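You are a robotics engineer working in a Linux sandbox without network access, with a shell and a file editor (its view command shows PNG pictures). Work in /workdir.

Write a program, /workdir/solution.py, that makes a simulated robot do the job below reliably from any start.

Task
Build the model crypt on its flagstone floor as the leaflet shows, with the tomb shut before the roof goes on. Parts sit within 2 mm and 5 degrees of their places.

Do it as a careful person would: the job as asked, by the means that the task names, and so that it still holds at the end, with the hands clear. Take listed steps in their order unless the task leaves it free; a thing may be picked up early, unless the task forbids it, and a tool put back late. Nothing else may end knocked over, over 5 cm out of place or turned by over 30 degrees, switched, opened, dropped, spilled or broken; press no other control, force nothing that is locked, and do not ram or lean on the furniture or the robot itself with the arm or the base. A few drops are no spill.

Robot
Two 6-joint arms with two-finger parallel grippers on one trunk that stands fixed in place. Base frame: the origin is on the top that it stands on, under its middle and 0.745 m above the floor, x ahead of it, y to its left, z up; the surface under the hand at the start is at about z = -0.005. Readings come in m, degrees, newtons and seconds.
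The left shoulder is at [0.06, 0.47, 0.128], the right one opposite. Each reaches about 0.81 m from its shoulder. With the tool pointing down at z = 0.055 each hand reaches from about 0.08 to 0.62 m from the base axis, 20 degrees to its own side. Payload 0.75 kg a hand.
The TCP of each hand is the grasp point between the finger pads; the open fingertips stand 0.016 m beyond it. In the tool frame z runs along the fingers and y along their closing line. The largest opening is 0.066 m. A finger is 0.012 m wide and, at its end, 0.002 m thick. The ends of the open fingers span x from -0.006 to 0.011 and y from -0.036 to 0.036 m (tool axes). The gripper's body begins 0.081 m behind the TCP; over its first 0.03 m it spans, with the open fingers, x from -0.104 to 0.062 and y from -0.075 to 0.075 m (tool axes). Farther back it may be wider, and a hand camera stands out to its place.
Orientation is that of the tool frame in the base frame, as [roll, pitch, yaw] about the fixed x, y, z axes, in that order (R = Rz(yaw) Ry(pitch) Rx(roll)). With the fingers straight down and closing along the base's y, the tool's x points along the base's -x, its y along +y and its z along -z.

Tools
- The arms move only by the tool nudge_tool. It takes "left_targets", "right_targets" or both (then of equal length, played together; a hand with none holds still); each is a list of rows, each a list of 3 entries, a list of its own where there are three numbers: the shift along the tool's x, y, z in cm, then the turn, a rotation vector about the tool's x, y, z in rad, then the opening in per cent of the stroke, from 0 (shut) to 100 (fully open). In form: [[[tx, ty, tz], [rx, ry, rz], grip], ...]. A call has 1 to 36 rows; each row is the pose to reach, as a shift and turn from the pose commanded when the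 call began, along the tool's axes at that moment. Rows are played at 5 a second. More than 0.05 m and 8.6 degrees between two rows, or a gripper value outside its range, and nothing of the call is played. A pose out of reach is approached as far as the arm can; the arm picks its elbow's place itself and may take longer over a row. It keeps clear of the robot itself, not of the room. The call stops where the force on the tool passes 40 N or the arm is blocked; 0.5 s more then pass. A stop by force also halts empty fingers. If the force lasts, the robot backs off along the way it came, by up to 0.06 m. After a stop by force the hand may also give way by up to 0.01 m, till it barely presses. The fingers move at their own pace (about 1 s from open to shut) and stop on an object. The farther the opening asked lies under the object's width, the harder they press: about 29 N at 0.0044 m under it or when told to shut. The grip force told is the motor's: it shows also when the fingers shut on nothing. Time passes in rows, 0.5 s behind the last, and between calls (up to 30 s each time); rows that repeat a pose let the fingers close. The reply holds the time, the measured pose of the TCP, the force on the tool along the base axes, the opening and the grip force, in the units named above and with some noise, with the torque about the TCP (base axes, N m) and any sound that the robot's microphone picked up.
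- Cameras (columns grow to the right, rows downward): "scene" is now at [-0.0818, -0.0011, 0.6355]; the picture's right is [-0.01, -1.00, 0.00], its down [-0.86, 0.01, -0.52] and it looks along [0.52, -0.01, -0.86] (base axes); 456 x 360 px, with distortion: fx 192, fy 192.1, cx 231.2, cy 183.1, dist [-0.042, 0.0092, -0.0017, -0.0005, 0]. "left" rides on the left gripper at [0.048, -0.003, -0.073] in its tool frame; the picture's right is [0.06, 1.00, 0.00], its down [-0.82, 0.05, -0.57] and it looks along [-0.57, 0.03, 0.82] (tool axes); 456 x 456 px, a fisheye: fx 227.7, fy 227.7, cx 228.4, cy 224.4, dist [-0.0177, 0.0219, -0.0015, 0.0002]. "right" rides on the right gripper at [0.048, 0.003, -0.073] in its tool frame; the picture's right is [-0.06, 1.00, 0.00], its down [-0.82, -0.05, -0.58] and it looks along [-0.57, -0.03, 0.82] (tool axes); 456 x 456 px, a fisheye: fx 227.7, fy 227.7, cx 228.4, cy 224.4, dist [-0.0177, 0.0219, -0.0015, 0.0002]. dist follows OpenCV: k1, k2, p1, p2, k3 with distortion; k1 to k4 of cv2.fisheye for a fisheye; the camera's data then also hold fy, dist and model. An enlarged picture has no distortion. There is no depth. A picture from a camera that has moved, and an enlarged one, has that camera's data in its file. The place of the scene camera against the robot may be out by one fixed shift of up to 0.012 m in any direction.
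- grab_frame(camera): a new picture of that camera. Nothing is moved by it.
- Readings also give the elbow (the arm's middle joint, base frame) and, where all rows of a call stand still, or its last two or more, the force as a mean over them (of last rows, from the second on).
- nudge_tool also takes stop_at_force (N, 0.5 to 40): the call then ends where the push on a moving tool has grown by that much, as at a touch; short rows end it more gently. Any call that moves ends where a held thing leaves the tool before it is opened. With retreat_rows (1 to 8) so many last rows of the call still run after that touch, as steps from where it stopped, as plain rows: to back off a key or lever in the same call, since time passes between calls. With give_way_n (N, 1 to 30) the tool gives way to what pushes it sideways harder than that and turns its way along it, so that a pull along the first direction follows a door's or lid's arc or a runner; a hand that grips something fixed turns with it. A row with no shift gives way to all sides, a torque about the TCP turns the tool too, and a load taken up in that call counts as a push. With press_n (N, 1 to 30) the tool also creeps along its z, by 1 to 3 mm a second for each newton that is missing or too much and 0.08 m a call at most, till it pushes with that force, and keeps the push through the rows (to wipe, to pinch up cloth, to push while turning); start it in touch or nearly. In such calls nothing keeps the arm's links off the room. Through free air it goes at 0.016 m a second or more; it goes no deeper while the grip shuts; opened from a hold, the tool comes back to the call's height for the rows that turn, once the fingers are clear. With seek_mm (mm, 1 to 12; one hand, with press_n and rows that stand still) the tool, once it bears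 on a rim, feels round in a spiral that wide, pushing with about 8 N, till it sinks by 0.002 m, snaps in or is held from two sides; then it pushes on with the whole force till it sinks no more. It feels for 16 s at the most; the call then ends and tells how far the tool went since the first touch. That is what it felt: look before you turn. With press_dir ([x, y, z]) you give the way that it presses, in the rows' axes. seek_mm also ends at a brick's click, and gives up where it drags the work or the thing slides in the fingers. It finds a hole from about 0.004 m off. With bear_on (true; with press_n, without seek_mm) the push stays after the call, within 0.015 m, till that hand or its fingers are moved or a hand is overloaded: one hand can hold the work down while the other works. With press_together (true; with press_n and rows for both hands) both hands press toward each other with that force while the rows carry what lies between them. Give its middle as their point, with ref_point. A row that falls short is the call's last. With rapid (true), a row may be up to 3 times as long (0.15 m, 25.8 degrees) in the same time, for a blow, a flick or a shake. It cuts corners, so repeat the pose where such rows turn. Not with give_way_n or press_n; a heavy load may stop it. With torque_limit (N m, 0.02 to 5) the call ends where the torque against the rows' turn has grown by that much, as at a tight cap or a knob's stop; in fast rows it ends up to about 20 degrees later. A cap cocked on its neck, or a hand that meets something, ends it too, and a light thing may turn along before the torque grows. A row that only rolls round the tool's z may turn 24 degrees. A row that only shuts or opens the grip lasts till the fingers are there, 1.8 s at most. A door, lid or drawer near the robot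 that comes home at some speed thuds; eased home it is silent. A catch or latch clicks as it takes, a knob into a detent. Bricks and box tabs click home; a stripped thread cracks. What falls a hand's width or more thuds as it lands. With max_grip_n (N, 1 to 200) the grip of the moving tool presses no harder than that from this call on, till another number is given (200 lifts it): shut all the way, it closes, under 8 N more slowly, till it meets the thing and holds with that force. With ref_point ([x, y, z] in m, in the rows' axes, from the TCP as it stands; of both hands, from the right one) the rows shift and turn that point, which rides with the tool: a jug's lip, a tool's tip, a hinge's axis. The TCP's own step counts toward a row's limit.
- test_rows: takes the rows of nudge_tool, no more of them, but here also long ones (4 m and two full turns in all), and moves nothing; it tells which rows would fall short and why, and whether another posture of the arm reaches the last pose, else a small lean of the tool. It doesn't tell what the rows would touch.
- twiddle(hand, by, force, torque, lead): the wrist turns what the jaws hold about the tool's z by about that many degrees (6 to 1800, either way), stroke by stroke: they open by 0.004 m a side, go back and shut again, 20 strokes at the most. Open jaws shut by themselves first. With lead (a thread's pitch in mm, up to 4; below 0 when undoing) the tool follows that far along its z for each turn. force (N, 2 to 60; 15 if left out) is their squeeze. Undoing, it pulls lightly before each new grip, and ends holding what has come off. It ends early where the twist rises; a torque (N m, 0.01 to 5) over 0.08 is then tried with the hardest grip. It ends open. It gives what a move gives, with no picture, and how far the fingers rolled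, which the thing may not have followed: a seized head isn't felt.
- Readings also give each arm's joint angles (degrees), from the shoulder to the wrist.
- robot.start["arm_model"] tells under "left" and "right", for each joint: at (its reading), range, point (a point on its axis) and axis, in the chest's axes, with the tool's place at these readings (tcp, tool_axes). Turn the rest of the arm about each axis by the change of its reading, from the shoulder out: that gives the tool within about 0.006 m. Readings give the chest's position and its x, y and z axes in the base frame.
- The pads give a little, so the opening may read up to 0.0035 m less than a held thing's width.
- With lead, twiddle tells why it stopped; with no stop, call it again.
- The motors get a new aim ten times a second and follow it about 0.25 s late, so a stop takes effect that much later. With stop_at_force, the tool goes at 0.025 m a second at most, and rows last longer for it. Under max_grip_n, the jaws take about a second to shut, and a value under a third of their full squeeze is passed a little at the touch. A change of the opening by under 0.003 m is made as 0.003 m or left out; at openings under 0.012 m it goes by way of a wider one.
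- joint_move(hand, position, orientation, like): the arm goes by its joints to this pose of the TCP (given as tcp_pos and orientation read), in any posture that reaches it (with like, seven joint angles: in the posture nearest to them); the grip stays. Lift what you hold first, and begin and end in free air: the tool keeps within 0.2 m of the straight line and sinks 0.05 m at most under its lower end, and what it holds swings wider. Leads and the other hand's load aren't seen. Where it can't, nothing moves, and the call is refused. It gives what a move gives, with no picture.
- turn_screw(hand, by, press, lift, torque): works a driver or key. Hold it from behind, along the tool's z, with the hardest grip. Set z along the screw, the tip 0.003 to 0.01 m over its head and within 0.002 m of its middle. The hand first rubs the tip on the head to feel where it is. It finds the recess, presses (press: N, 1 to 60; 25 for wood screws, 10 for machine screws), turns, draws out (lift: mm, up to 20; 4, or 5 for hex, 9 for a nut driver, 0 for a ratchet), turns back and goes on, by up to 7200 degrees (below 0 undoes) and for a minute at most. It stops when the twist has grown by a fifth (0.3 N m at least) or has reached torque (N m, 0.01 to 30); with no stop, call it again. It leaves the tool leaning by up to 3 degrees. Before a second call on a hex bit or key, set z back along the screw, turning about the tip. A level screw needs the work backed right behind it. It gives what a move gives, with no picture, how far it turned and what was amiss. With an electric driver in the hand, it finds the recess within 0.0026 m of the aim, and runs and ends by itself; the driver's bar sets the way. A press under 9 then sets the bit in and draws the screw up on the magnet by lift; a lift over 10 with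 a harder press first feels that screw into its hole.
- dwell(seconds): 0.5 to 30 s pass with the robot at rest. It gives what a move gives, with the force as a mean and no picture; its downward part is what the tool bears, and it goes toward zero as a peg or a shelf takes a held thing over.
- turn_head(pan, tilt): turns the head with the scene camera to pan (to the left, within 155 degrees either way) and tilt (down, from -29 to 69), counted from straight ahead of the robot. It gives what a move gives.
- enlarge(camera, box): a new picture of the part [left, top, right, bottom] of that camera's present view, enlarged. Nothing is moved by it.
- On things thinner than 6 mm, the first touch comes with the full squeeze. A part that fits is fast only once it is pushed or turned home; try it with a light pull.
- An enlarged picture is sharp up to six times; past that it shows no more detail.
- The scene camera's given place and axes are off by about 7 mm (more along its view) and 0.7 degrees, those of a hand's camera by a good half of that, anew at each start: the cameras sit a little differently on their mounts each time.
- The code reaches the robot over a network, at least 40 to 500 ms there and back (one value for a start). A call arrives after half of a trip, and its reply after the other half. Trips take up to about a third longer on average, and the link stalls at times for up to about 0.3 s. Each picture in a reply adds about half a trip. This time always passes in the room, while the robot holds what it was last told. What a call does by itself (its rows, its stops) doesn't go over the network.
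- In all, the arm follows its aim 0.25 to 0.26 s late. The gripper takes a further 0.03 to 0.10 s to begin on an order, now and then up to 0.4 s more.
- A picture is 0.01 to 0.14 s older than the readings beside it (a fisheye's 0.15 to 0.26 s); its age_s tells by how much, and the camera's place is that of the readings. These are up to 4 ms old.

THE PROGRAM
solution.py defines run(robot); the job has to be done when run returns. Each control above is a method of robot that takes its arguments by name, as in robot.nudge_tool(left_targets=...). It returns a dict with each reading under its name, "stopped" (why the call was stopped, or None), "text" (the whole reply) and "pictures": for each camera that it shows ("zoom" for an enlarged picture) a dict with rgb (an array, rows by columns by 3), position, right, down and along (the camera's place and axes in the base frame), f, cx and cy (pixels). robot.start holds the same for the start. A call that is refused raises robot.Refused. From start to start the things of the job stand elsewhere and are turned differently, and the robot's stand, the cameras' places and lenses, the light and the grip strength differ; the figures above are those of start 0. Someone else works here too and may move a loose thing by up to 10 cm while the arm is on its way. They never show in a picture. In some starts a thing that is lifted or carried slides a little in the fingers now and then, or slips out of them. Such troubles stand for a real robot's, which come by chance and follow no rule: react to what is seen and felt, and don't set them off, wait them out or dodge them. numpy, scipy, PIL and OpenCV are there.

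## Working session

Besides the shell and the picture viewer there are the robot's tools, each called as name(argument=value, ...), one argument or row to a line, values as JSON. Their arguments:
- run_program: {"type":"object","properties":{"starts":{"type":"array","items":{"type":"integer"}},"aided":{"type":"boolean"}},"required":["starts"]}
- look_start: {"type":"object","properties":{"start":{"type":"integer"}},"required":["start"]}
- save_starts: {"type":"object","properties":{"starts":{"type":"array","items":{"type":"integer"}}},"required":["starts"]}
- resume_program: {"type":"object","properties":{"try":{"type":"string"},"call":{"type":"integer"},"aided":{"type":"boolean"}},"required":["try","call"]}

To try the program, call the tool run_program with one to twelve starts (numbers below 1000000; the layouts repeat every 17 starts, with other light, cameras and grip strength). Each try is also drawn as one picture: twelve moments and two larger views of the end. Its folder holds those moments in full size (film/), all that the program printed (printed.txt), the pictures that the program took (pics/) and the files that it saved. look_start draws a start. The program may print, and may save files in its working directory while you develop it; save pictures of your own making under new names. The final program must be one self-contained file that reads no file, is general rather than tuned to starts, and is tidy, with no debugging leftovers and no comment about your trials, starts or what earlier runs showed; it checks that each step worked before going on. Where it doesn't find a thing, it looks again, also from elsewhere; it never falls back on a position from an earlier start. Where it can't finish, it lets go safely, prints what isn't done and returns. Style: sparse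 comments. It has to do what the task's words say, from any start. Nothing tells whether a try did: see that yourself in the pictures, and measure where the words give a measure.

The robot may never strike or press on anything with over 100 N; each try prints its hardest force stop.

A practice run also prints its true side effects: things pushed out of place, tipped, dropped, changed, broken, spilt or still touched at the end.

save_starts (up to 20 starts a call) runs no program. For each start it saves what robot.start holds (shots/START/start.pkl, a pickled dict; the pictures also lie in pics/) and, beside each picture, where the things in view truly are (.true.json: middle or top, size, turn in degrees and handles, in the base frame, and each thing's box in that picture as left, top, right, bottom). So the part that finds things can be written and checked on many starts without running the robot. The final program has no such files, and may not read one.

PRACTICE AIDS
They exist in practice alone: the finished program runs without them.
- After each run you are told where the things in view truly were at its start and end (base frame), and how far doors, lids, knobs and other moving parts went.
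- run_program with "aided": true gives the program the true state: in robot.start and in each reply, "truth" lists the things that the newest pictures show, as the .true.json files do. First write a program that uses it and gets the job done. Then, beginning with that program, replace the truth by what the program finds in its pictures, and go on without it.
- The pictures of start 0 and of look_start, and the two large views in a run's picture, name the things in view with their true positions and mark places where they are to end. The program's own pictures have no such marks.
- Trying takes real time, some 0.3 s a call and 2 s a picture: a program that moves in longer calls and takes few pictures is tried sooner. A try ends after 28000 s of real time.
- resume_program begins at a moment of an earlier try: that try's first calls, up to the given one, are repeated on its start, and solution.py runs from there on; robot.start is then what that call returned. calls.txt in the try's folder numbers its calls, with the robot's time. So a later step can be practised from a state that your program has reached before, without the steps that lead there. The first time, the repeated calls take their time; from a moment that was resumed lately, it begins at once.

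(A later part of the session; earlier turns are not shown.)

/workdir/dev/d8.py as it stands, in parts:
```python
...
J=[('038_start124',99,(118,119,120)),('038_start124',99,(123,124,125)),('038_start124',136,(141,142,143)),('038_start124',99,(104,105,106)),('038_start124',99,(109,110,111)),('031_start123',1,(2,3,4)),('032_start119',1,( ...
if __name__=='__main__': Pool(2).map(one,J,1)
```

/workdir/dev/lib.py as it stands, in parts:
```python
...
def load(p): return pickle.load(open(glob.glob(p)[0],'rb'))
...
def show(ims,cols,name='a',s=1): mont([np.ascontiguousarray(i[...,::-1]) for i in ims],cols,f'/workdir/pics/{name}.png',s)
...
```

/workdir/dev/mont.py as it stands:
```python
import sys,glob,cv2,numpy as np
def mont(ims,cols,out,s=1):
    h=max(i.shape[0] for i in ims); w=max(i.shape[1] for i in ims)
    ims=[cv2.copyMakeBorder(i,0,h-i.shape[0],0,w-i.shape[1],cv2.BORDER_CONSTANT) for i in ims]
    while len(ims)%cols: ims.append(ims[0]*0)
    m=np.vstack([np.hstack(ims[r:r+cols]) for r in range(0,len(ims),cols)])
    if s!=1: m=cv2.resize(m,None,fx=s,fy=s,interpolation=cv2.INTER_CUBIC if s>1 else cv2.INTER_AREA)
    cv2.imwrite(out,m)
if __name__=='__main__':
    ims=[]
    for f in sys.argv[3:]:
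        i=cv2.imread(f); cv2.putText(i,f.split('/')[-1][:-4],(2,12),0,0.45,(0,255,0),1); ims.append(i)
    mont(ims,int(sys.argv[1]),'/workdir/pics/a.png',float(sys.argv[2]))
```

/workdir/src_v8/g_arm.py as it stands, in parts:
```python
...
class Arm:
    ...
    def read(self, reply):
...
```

View /workdir/pics/a.png

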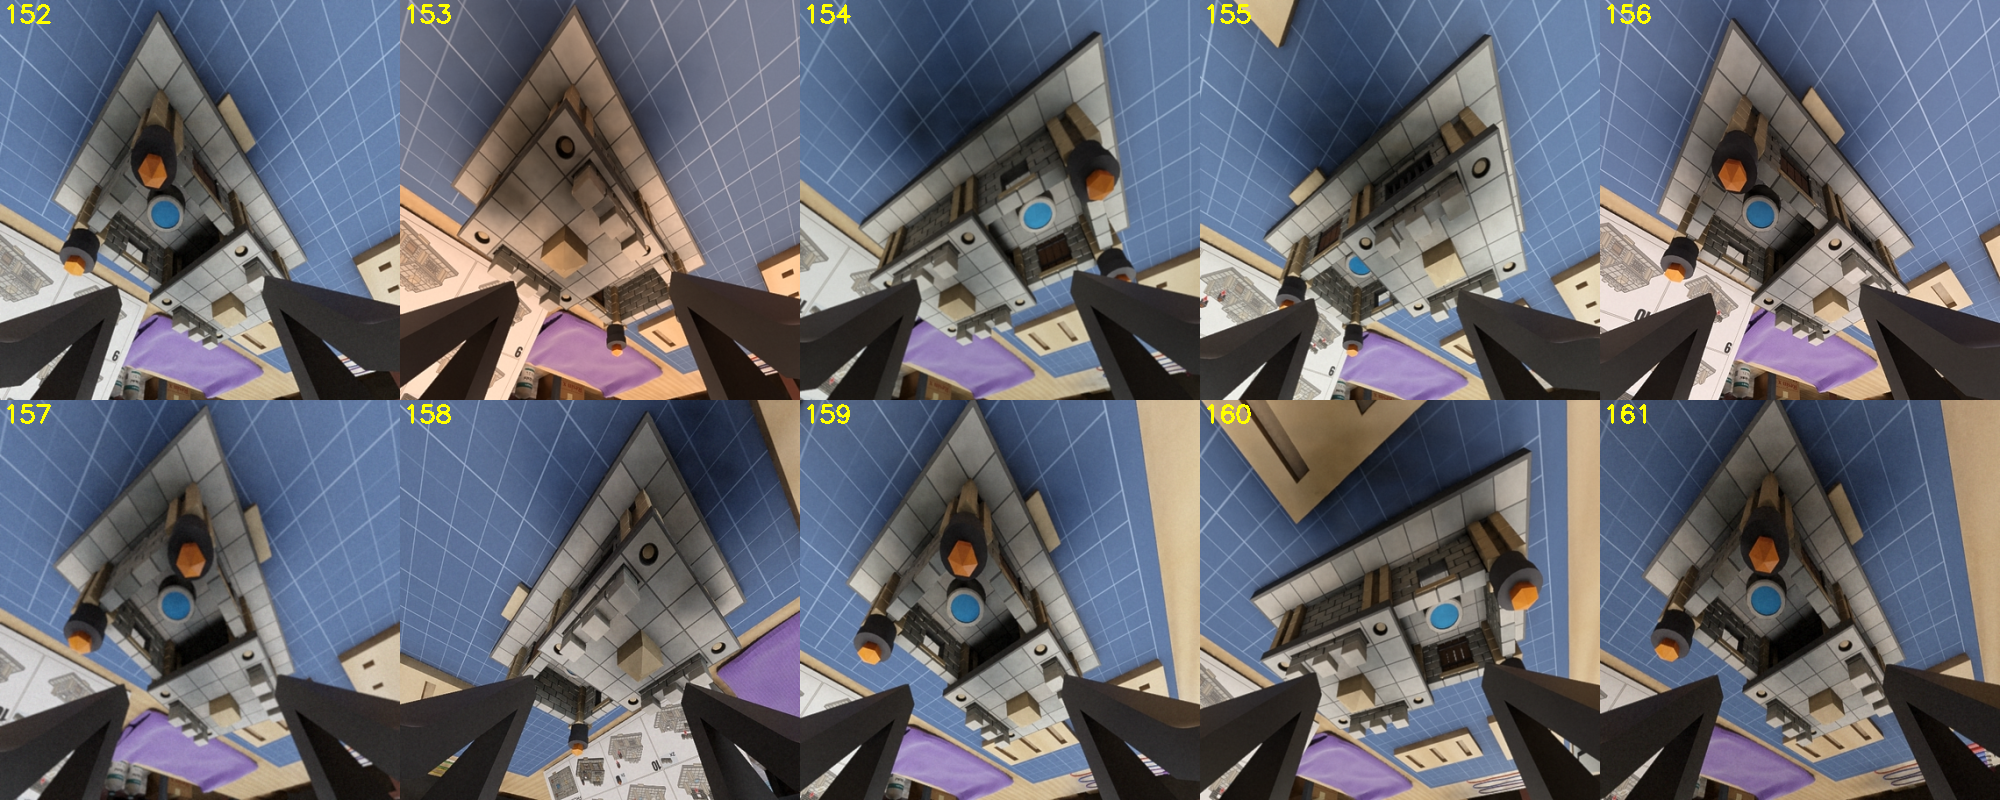

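View /workdir/runs/045_start154/film.png

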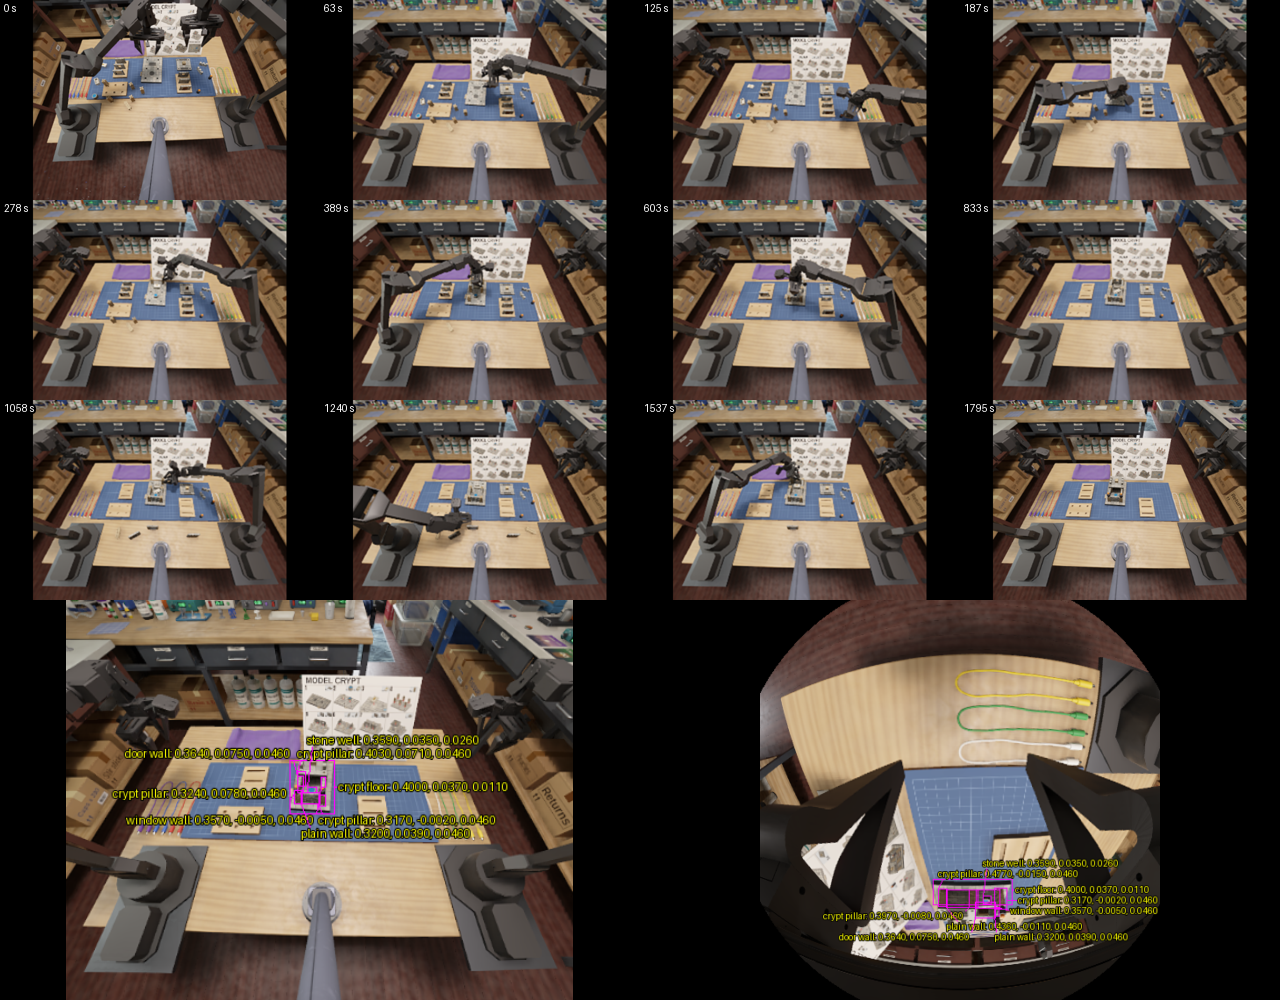

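```bash
cd /workdir/dev; cat > pv.py <<'E'
"""pv.py run from to [cols] [size]: pictures of a clean run by clock"""
from lib import *
import json
def calls(run): return {int(l.split()[0]):(float(l.split()[1]),l.split()[3]) for l in open(f'/workdir/runs/{run}/calls.txt')}
def pic(run,n):
    d=json.load(open(f'/workdir/runs/{run}/pics/{n:03d}_zoom.json')); d['rgb']=cv2.imread(f'/workdir/runs/{run}/pics/{n:03d}_zoom.png')[...,::-1]; return d
if __name__=='__main__':
    run=sys.argv[1]; C=calls(run); ims=[]; cols=int((sys.argv[4:] or [6])[0]); size=int((sys.argv[5:] or [300])[0])
    for n,(t,name) in C.items():
        if name=='enlarge' and float(sys.argv[2])<=t<=float(sys.argv[3]):
            im=pic(run,n)['rgb']
            if im.shape[0]!=im.shape[1] and not os.environ.get('ALL'): continue
            im=cv2.resize(im,(size,size),interpolation=cv2.INTER_AREA); cv2.putText(im,'%d %.0fs'%(n,t),(3,18),0,.6,(255,255,0),2); ims.append(im)
    print(len(ims)); show(ims[::max(1,-(-len(ims)//30))],cols)
E
rm -f ../pics/a.png; python3 pv.py 045_start154 620 900 && echo ok; cat ../runs/045_start154/pics/999_zoom.json
```

```text
{"position": [-0.0805, -0.0, 0.6368], "right": [-0.0008, -1.0, 0.0], "down": [-0.8483, 0.0007, -0.5295], "along": [0.5295, -0.0004, -0.8483], "f": 1080.9, "cx": 249.2, "cy": 336.1, "age_s": 0.033}Traceback (most recent call last):
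  File "/workdir/dev/pv.py", line 11, in <module>
    im=pic(run,n)['rgb']
       ~~~^^^^^^^
  File "/workdir/dev/pv.py", line 6, in pic
    d=json.load(open(f'/workdir/runs/{run}/pics/{n:03d}_zoom.json')); d['rgb']=cv2.imread(f'/workdir/runs/{run}/pics/{n:03d}_zoom.png')[...,::-1]; return d
                ~~~~^^^^^^^^^^^^^^^^^^^^^^^^^^^^^^^^^^^^^^^^^^^^^^^
FileNotFoundError: [Errno 2] No such file or directory: '/workdir/runs/045_start154/pics/386_zoom.json'
```

```bash
cd /workdir/runs/045_start154; ls pics | grep png | sed 's/_.*//' | sort -n | tr '\n' ' ' | cut -c1-1800; echo; grep enlarge calls.txt | awk '{print $1}' | tr '\n' ' ' | cut -c1-600; tail -4 calls.txt
```

```text
000 000 000 003 010 011 012 013 014 015 016 017 018 019 020 021 022 023 024 027 030 033 037 040 041 045 048 051 055 058 059 063 067 069 073 074 077 078 084 087 089 093 094 100 101 107 111 113 119 120 123 124 129 132 134 137 138 145 146 151 155 157 161 162 167 168 170 171 177 180 182 186 187 192 193 199 201 203 207 208 215 216 221 223 226 229 230 235 236 241 244 246 247 248 249 250 251 252 253 254 255 256 257 258 259 260 263 265 267 271 272 277 278 280 281 283 284 289 290 292 293 299 301 303 306 307 310 311 314 315 320 321 325 326 331 333 336 340 341 348 349 351 352 356 357 363 364 368 369 374 377 380 384 385 389 390 395 396 401 402 408 410 412 416 417 424 425 432 433 436 437 441 442 447 450 452 456 457 464 465 470 471 475 476 481 484 486 492 493 501 502 504 505 510 511 514 515 518 519 521 522 527 528 534 535 540 541 546 548 551 554 557 561 567 572 582 584 589 600 602 606 617 619 623 632 635 639 647 648 649 650 651 652 653 654 655 656 657 658 659 660 661 664 666 668 671 674 681 685 686 692 693 696 697 700 701 706 708 712 716 723 725 728 731 741 743 746 756 758 764 765 773 774 779 782 784 788 789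 792 793 798 802 804 810 811 818 819 821 822 827 830 832 835 836 843 844 846 847 850 851 856 857 861 862 867 870 872 875 876 883 884 889 890 893 894 897 898 902 903 908 911 913 916 917 921 922 927 928 932 933 938 940 943 945 949 950 953 954 959 961 963 967 968 974 975 980 982 984 986 989 990 998 999 1005 1007 1009 1012 1013 1017 1018 1023 1025 1027 1033 1034 1038 1039 1041 1042 1045 1046 1048 1049 1053 1054 1059 1061 

8 9 10 11 12 13 14 15 16 17 18 19 20 21 22 24 26 28 31 33 34 37 39 41 44 46 47 50 53 55 58 59 62 63 68 70 72 75 76 82 83 88 91 93 98 99 102 103 108 110 112 115 116 122 123 128 131 133 136 137 142 143 145 146 151 154 156 159 160 165 166 171 173 175 179 180 186 187 192 194 196 199 200 205 206 211 213 215 216 217 218 219 220 221 222 223 224 225 226 227 228 229 231 233 235 239 240 244 245 247 248 250 251 256 257 259 260 265 267 269 272 273 276 277 279 280 285 286 290 291 296 298 300 304 305 312 313 315 316 320 321 326 327 331 332 337 340 342 346 347 351 352 357 358 363 364 369 371 373 377 378 385 
1001 1785.7 s enlarge
1002 1788.1 s nudge_tool
1003 1788.2 s enlarge
1004 1794.7 s nudge_tool
```

```bash
cd /workdir/dev; python3 - <<'E'
s=open('pv.py').read()
s=s.replace("def pic(run,n):\n","def pic(run,n):\n    n=dict(zip([k for k,c in calls(run).items() if c[1]=='enlarge'],sorted(int(os.path.basename(p).split('_')[0]) for p in glob.glob(f'/workdir/runs/{run}/pics/*zoom.png'))))[n]\n")
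open('pv.py','w').write(s)
E
rm -f ../pics/a.png; python3 pv.py 045_start154 640 900 && echo ok
```

```text
44
ok
```

View /workdir/pics/a.png

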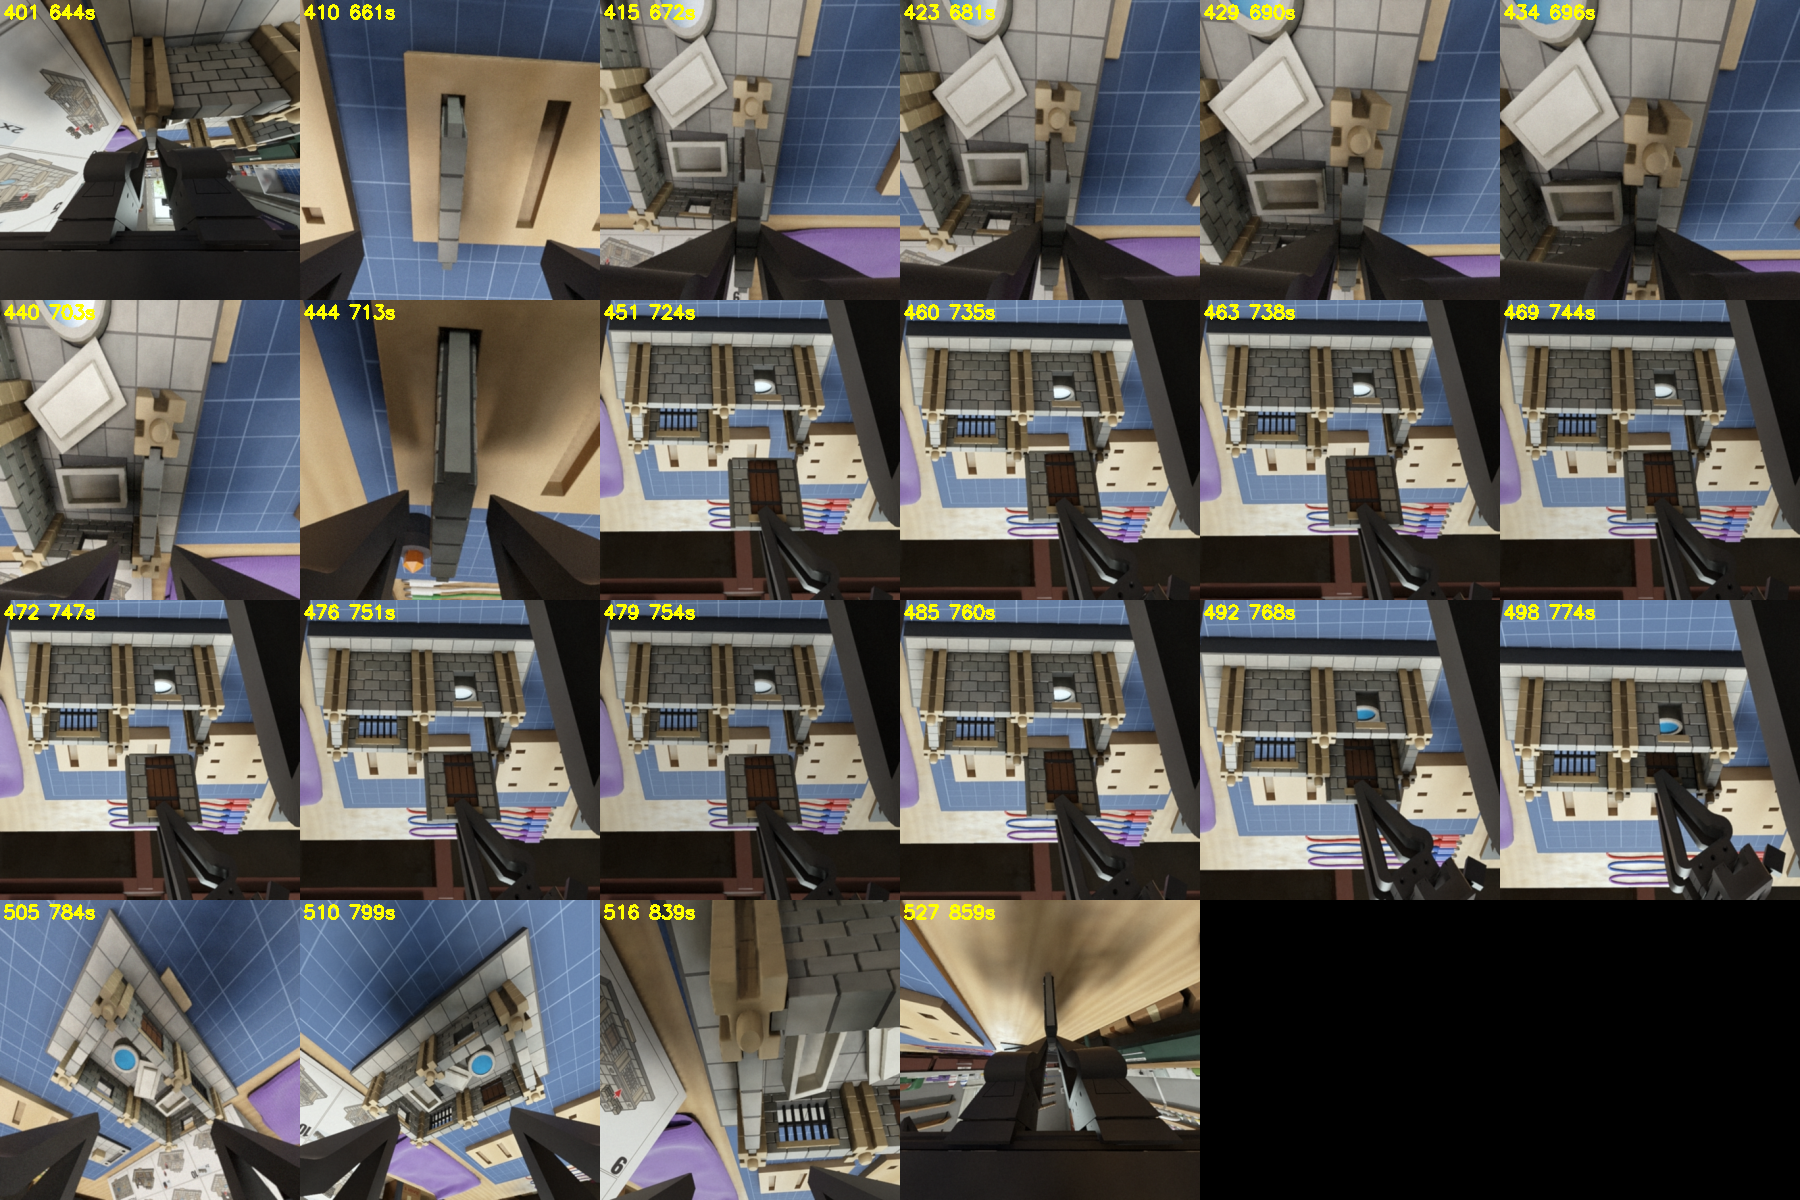

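```bash
cd /workdir/dev; rm -f ../pics/a.png; ALL=1 python3 pv.py 045_start154 545 675 && echo ok; awk '$2>600 && $2<665' ../runs/045_start154/calls.txt | tr '\n' ';'
```

```text
32
ok
367 600.5 s nudge_tool;368 602.7 s nudge_tool;369 602.9 s enlarge;370 606.5 s nudge_tool;371 606.7 s enlarge;372 610.3 s nudge_tool;373 610.5 s enlarge;374 611.9 s nudge_tool;375 613.7 s nudge_tool;376 618.1 s nudge_tool;377 618.3 s enlarge;378 618.7 s enlarge;379 620.5 s nudge_tool;380 621.8 s nudge_tool;381 623.1 s nudge_tool;382 625.0 s nudge_tool;383 626.1 s nudge_tool;384 627.3 s nudge_tool;385 627.5 s enlarge;386 628.0 s enlarge;387 629.7 s nudge_tool;388 631.0 s nudge_tool;389 632.3 s nudge_tool;390 633.6 s nudge_tool;391 634.9 s nudge_tool;392 635.1 s enlarge;393 635.6 s enlarge;394 637.3 s nudge_tool;395 638.6 s nudge_tool;396 638.8 s enlarge;397 639.3 s enlarge;398 641.1 s nudge_tool;399 642.4 s nudge_tool;400 643.7 s nudge_tool;401 643.9 s enlarge;402 644.3 s enlarge;403 645.8 s nudge_tool;404 646.8 s nudge_tool;405 649.1 s nudge_tool;406 651.3 s nudge_tool;407 651.5 s enlarge;408 657.4 s nudge_tool;409 660.5 s nudge_tool;410 660.7 s enlarge;411 664.4 s nudge_tool;412 664.5 s enlarge;
```

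View /workdir/pics/a.png

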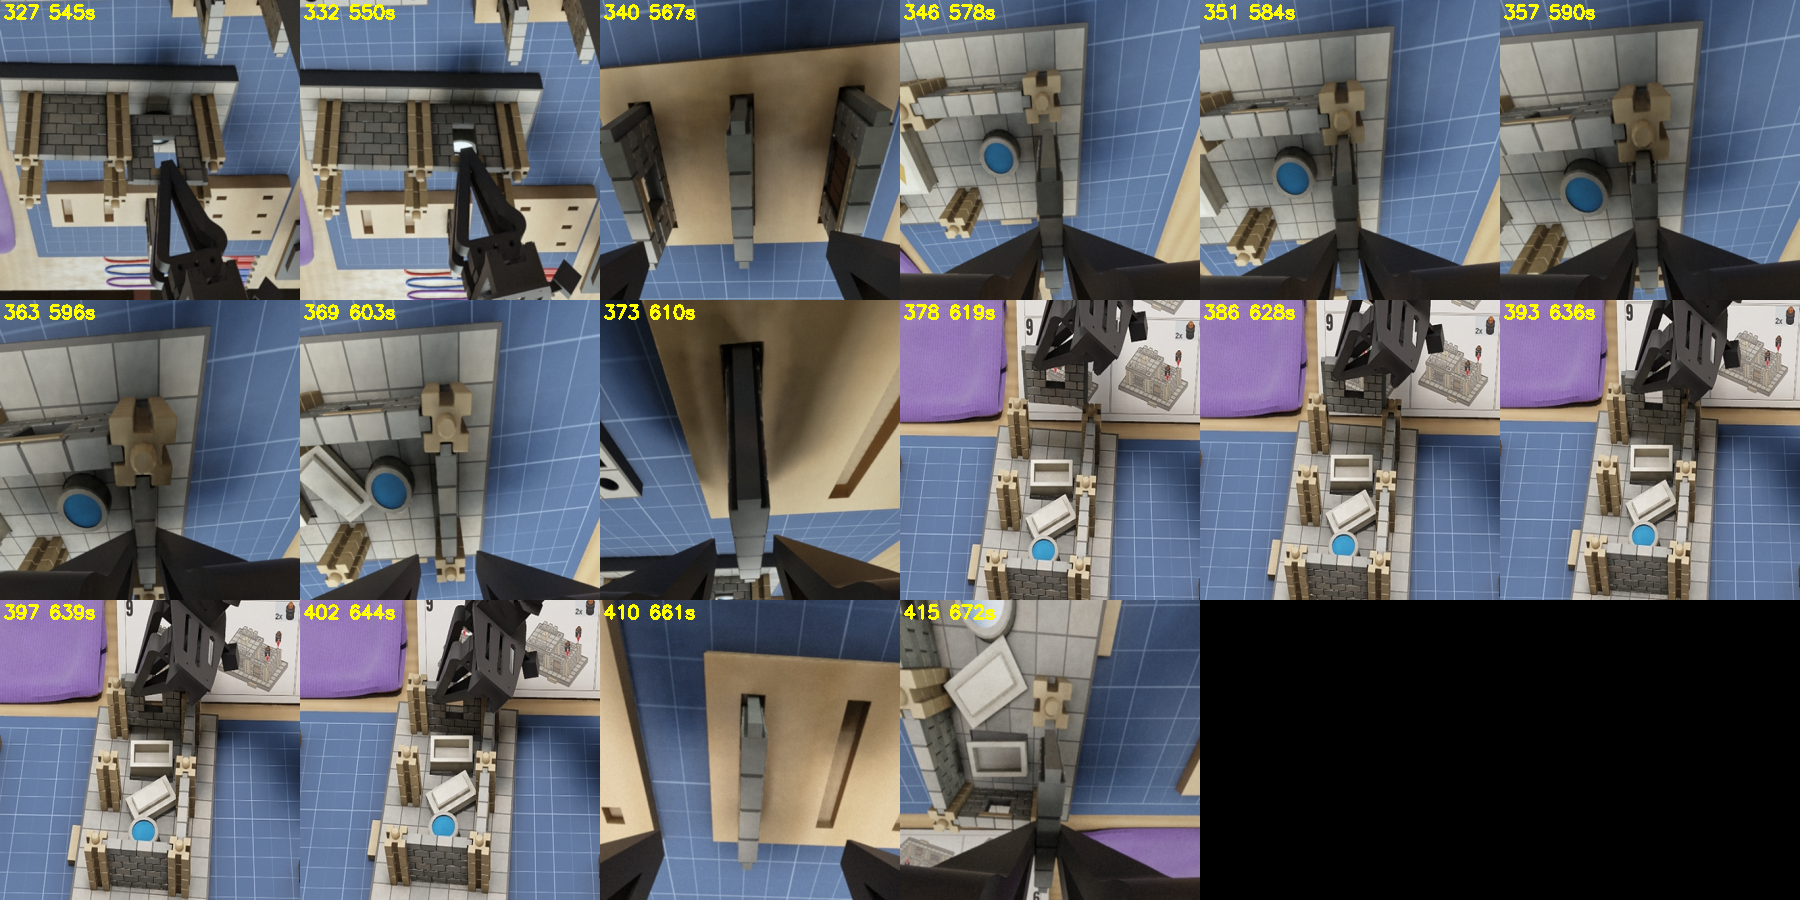

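```bash
cd /workdir/dev; rm -f ../pics/a.png; python3 pv.py 045_start154 780 1330 8 240 && echo ok; sed -i 's#-(-len(ims)//30)#-(-len(ims)//(6*cols))#' pv.py; python3 pv.py 045_start154 780 1330 8 240
```

```text
44
ok
44
```

View /workdir/pics/a.png

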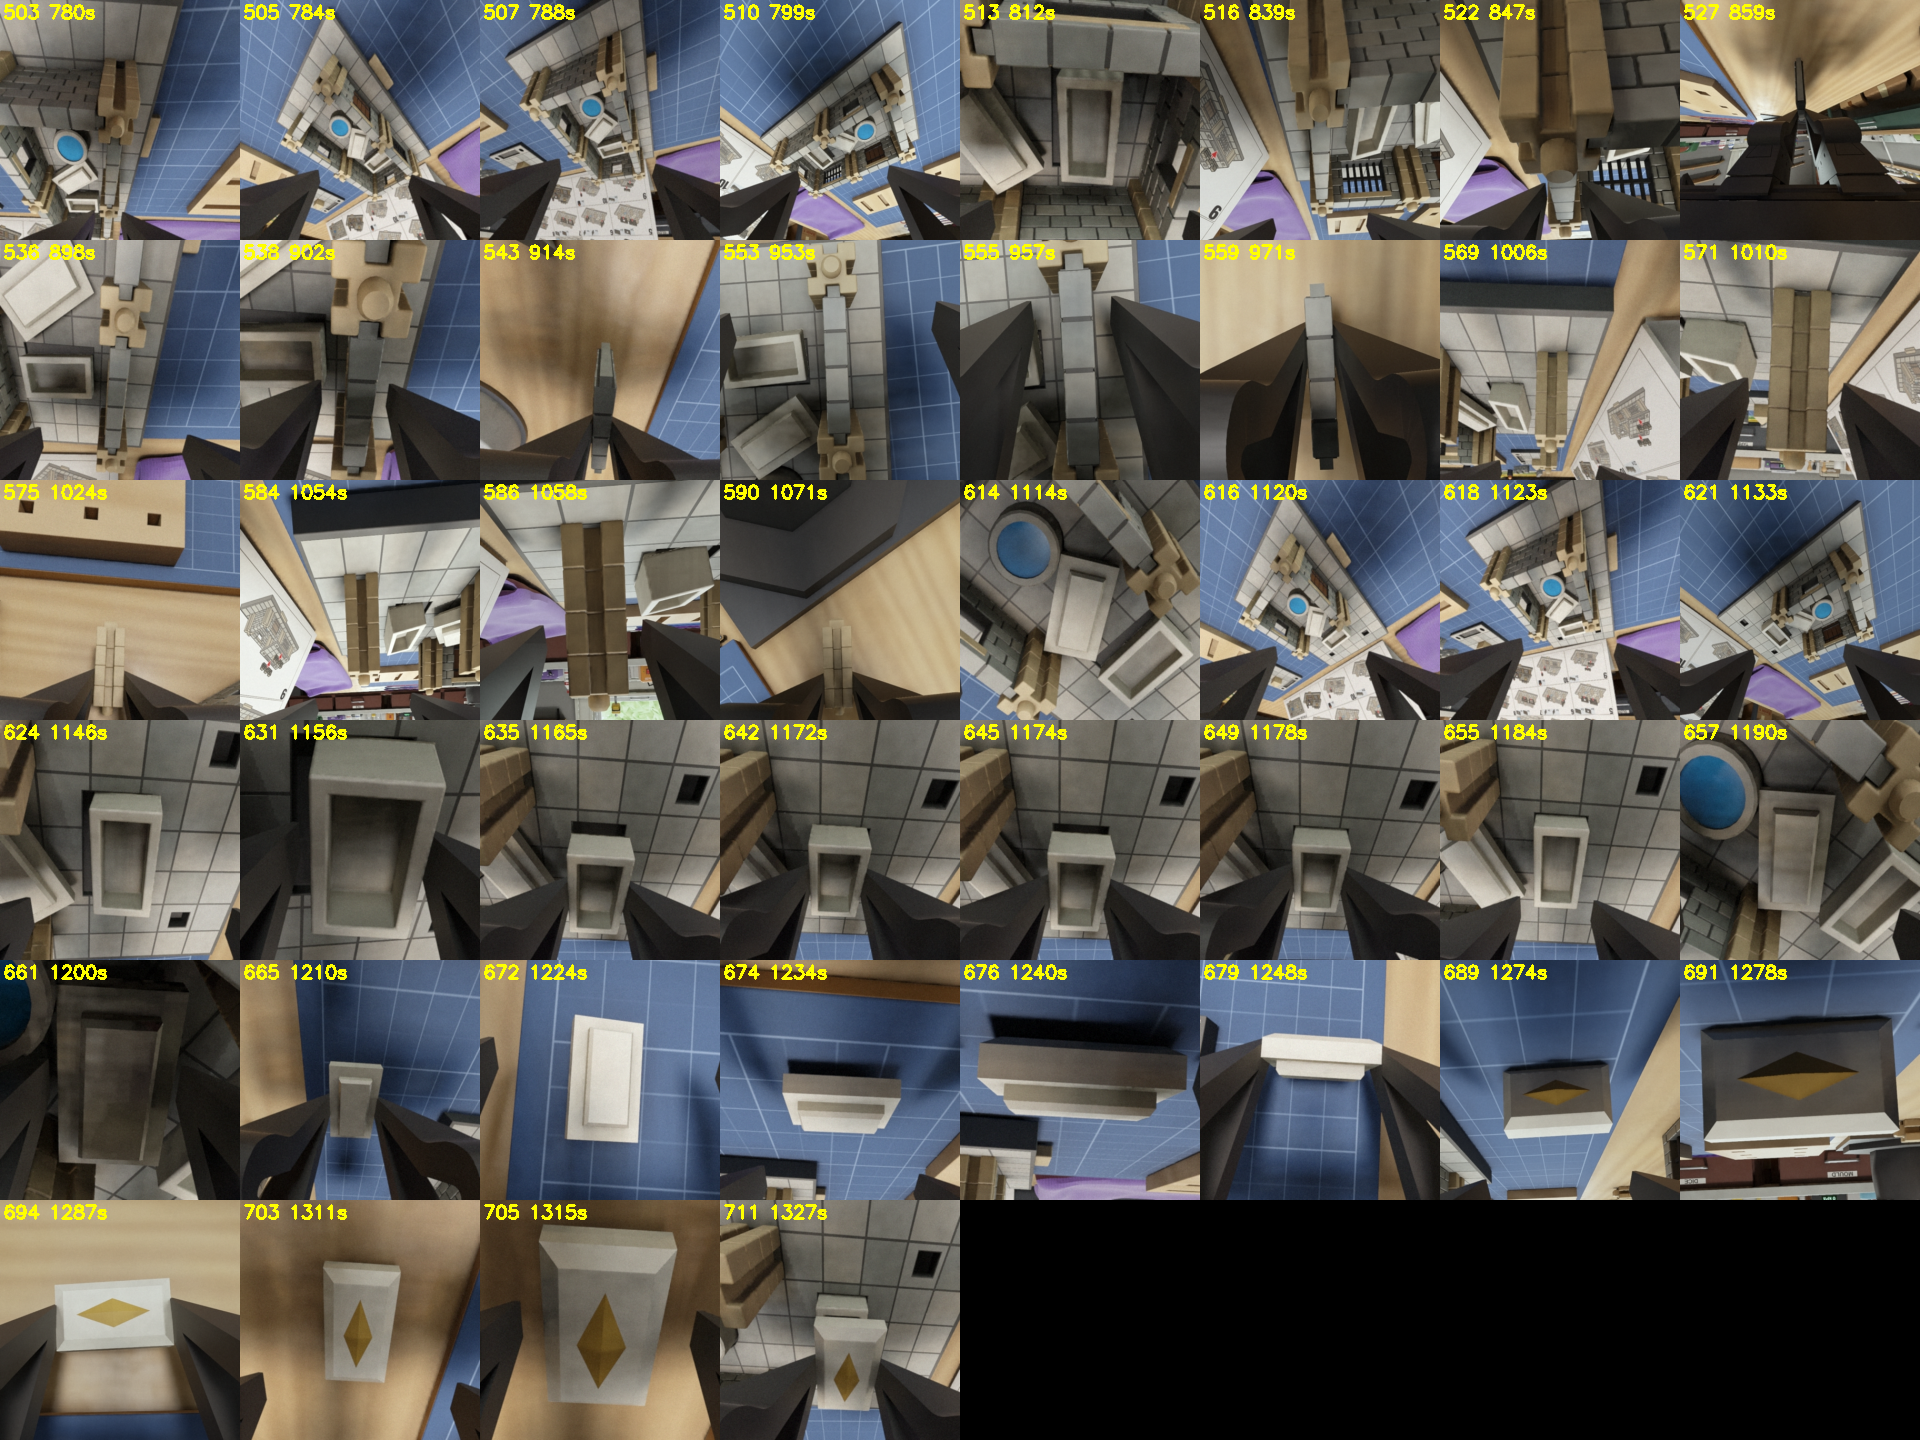

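```bash
cd /workdir; cat > dev/exp12.py <<'E'
import numpy as np
np.set_printoptions(precision=1,suppress=True,linewidth=200)
def state(r):
    out={}
    for t in r['truth']:
        n=t.get('name') or t.get('label') or str(t)[:30]
        for k in ('floor','stone tomb','lid','well'):
            if k in n: out[k]=np.r_[np.array(t['centre'])*1e3,t['yaw']]
    return out
def run(robot):
    r=robot.grab_frame(camera='scene'); last=state(r); print(r['truth'][0]); print(last)
    def go(mm,tag):
        nonlocal last
        r=robot.nudge_tool(right_targets=[[[0,0,mm/10*k],[0,0,0],0] for k in (.5,1,1)])
        s=state(r); d={k:s[k]-last[k] for k in s if k in last and np.abs(s[k]-last[k]).max()>.45}
        if d or tag[1]==0: print(tag,mm,r['right_tcp_pos'],r['right_ft_force'],r['stopped'],d)
        last.update(s)
    for depth in (7,10,14):
        for i in range(20):
            go(depth,(depth,i)); go(-depth,(depth,i))
    print(last)
E
cp dev/exp12.py solution.py
```

```text
(no output)
```

resume_program(
  try="042_start145",
  call=347,
  aided=true,
)

```text
start 145: the program ran to its end; ended at 781 s after 121 calls; force stops 0; side effects: crypt wall3 is still touched; picture: runs/046_start145/film.png
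truly, at the start (base frame, m): crypt floor middle [0.32, 0.026, 0.014], turned -93.0 degrees; crypt pillar middle [0.148, 0.128, 0.007], turned -122.0 degrees; crypt pillar middle [0.2, 0.278, 0.041], turned -95.0 degrees; crypt pillar middle [0.204, -0.061, 0.041], turned -156.0 degrees; crypt pillar middle [0.287, 0.173, 0.041], turned 179.0 degrees; crypt pillar middle [0.291, 0.263, 0.048], turned -93.0 degrees; crypt pillar middle [0.173, 0.165, 0.032], turned 106.0 degrees; plain wall middle [0.472, 0.233, 0.039], turned -93.0 degrees; window wall middle [0.318, -0.189, 0.039], turned -93.0 degrees; window wall middle [0.422, 0.236, 0.039], turned -93.0 degrees; plain wall middle [0.268, -0.186, 0.039], turned -93.0 degrees; barred wall middle [0.373, 0.239, 0.039], turned -93.0 degrees; door wall middle [0.219, -0.183, 0.039], turned -93.0 degrees; stone tomb middle [0.325, 0.414, 0.016], turned -77.0 degrees; tomb lid middle [0.438, 0.34, 0.016], turned 111.0 degrees; stone well middle [0.245, 0.424, 0.017], turned 108.0 degrees
truly, at the end (base frame, m): crypt floor middle [0.321, 0.027, 0.014], turned -93.0 degrees; crypt pillar middle [0.361, -0.056, 0.049], turned 87.0 degrees; crypt pillar middle [0.29, 0.108, 0.049], turned -94.0 degrees; crypt pillar middle [0.281, -0.052, 0.049], turned 177.0 degrees; crypt pillar middle [0.366, 0.024, 0.049], turned 177.0 degrees; crypt pillar middle [0.37, 0.104, 0.049], turned 177.0 degrees; crypt pillar middle [0.286, 0.029, 0.049], turned 86.0 degrees; plain wall middle [0.368, 0.065, 0.049], turned -93.0 degrees; window wall middle [0.364, -0.015, 0.049], turned -94.0 degrees; window wall middle [0.33, 0.107, 0.049], turned -3.0 degrees; plain wall middle [0.321, -0.054, 0.049], turned 177.0 degrees; barred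 wall middle [0.372, 0.239, 0.039], turned -93.0 degrees; door wall middle [0.218, -0.184, 0.039], turned -93.0 degrees; stone tomb middle [0.328, 0.067, 0.028], turned -93.0 degrees; tomb lid middle [0.325, 0.013, 0.036], turned 81.0 degrees; stone well middle [0.324, -0.013, 0.029], turned -33.0 degrees
.076] [-1.1, -2.1, -0.6] None {'lid': array([  0.,   0.,   0., -40.])}
(14, 9) 14 [0.322, -0.0413, 0.0757] [-2.1, -3.5, 13.1] None {'lid': array([ 0.,  0.,  0., 42.])}
(14, 9) -14 [0.3214, -0.0424, 0.076] [-1.8, -2.7, -0.8] None {'lid': array([  0.,   0.,   0., -54.])}
(14, 10) 14 [0.322, -0.0412, 0.0758] [-2.1, -2.5, 13.6] None {'lid': array([ 0.,  0.,  0., 60.])}
(14, 10) -14 [0.3214, -0.0425, 0.0758] [-0.9, -3.3, -0.6] None {'lid': array([  0.,   0.,   0., -43.])}
(14, 11) 14 [0.3222, -0.041, 0.0758] [-0.4, -0.9, 14.9] None {'lid': array([ 0.,  0.,  0., 42.])}
(14, 11) -14 [0.3214, -0.0424, 0.0761] [-1.5, -4.1, -1.2] None {'lid': array([  0.,   0.,   0., -78.])}
(14, 12) 14 [0.3222, -0.0412, 0.0758] [-0.3, -1.8, 14.4] None {'lid': array([ 0.,  0.,  0., 81.])}
(14, 12) -14 [0.3212, -0.0422, 0.0759] [0.0, -1.4, -0.5] None {'lid': array([ 0.,  0.,  0., 12.])}
(14, 13) 14 [0.3223, -0.0411, 0.0756] [-0.8, -1.4, 15.0] None {'stone tomb': array([0., 0., 0., 1.]), 'lid': array([  0.,   0.,   0., -13.])}
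(14, 13) -14 [0.3216, -0.0421, 0.0758] [-2.0, -3.4, 0.1] None {'lid': array([  0.,   0.,   0., -61.])}
(14, 14) 14 [0.3221, -0.0411, 0.0756] [0.5, -0.9, 16.8] None {'lid': array([ 0.,  0.,  0., 48.])}
(14, 14) -14 [0.3215, -0.0422, 0.0757] [-0.1, -3.5, -0.3] None {'lid': array([  0.,   0.,   0., -26.])}
(14, 15) 14 [0.3219, -0.0412, 0.0756] [-1.1, -0.6, 16.1] None {'lid': array([ 0.,  0.,  0., 29.])}
(14, 15) -14 [0.3212, -0.0424, 0.0757] [-2.0, -2.2, -1.3] None {'lid': array([  0.,   0.,   0., -52.])}
(14, 16) 14 [0.3223, -0.0411, 0.0756] [-1.2, -2.5, 13.4] None {'lid': array([ 0.,  0.,  0., 53.])}
(14, 16) -14 [0.3215, -0.0422, 0.0756] [-0.5, -1.6, 0.9] None {'lid': array([ 0.,  0.,  0., 29.])}
(14, 17) 14 [0.3221, -0.0409, 0.0757] [-0.3, -1.1, 15.4] None {'lid': array([  0.,   0.,   0., -26.])}
(14, 17) -14 [0.3214, -0.0421, 0.0756] [-1.2, -1.2, -0.6] None {'lid': array([  0.,   0.,   0., -31.])}
(14, 18) 14 [0.3224, -0.0413, 0.0756] [-0.1, -1.0, 14.5] None {'lid': array([ 0.,  0.,  0., 33.])}
(14, 18) -14 [0.3215, -0.0423, 0.0757] [-0.9, -2.6, -0.2] None {'lid': array([  0.,   0.,   0., -35.])}
(14, 19) 14 [0.3221, -0.0411, 0.0756] [-0.6, -1.6, 13.1] None {'lid': array([ 0.,  0.,  0., 26.])}
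(14, 19) -14 [0.3216, -0.0423, 0.0757] [-0.9, -1.1, -0.9] None {'lid': array([ 0.,  0.,  0., -2.])}
{'floor': array([321.,  27.,  14., -93.]), 'stone tomb': array([328.,  67.,  28., -93.]), 'lid': array([325.,  13.,  36.,  82.]), 'well': array([324., -13.,  29., -33.])}
```

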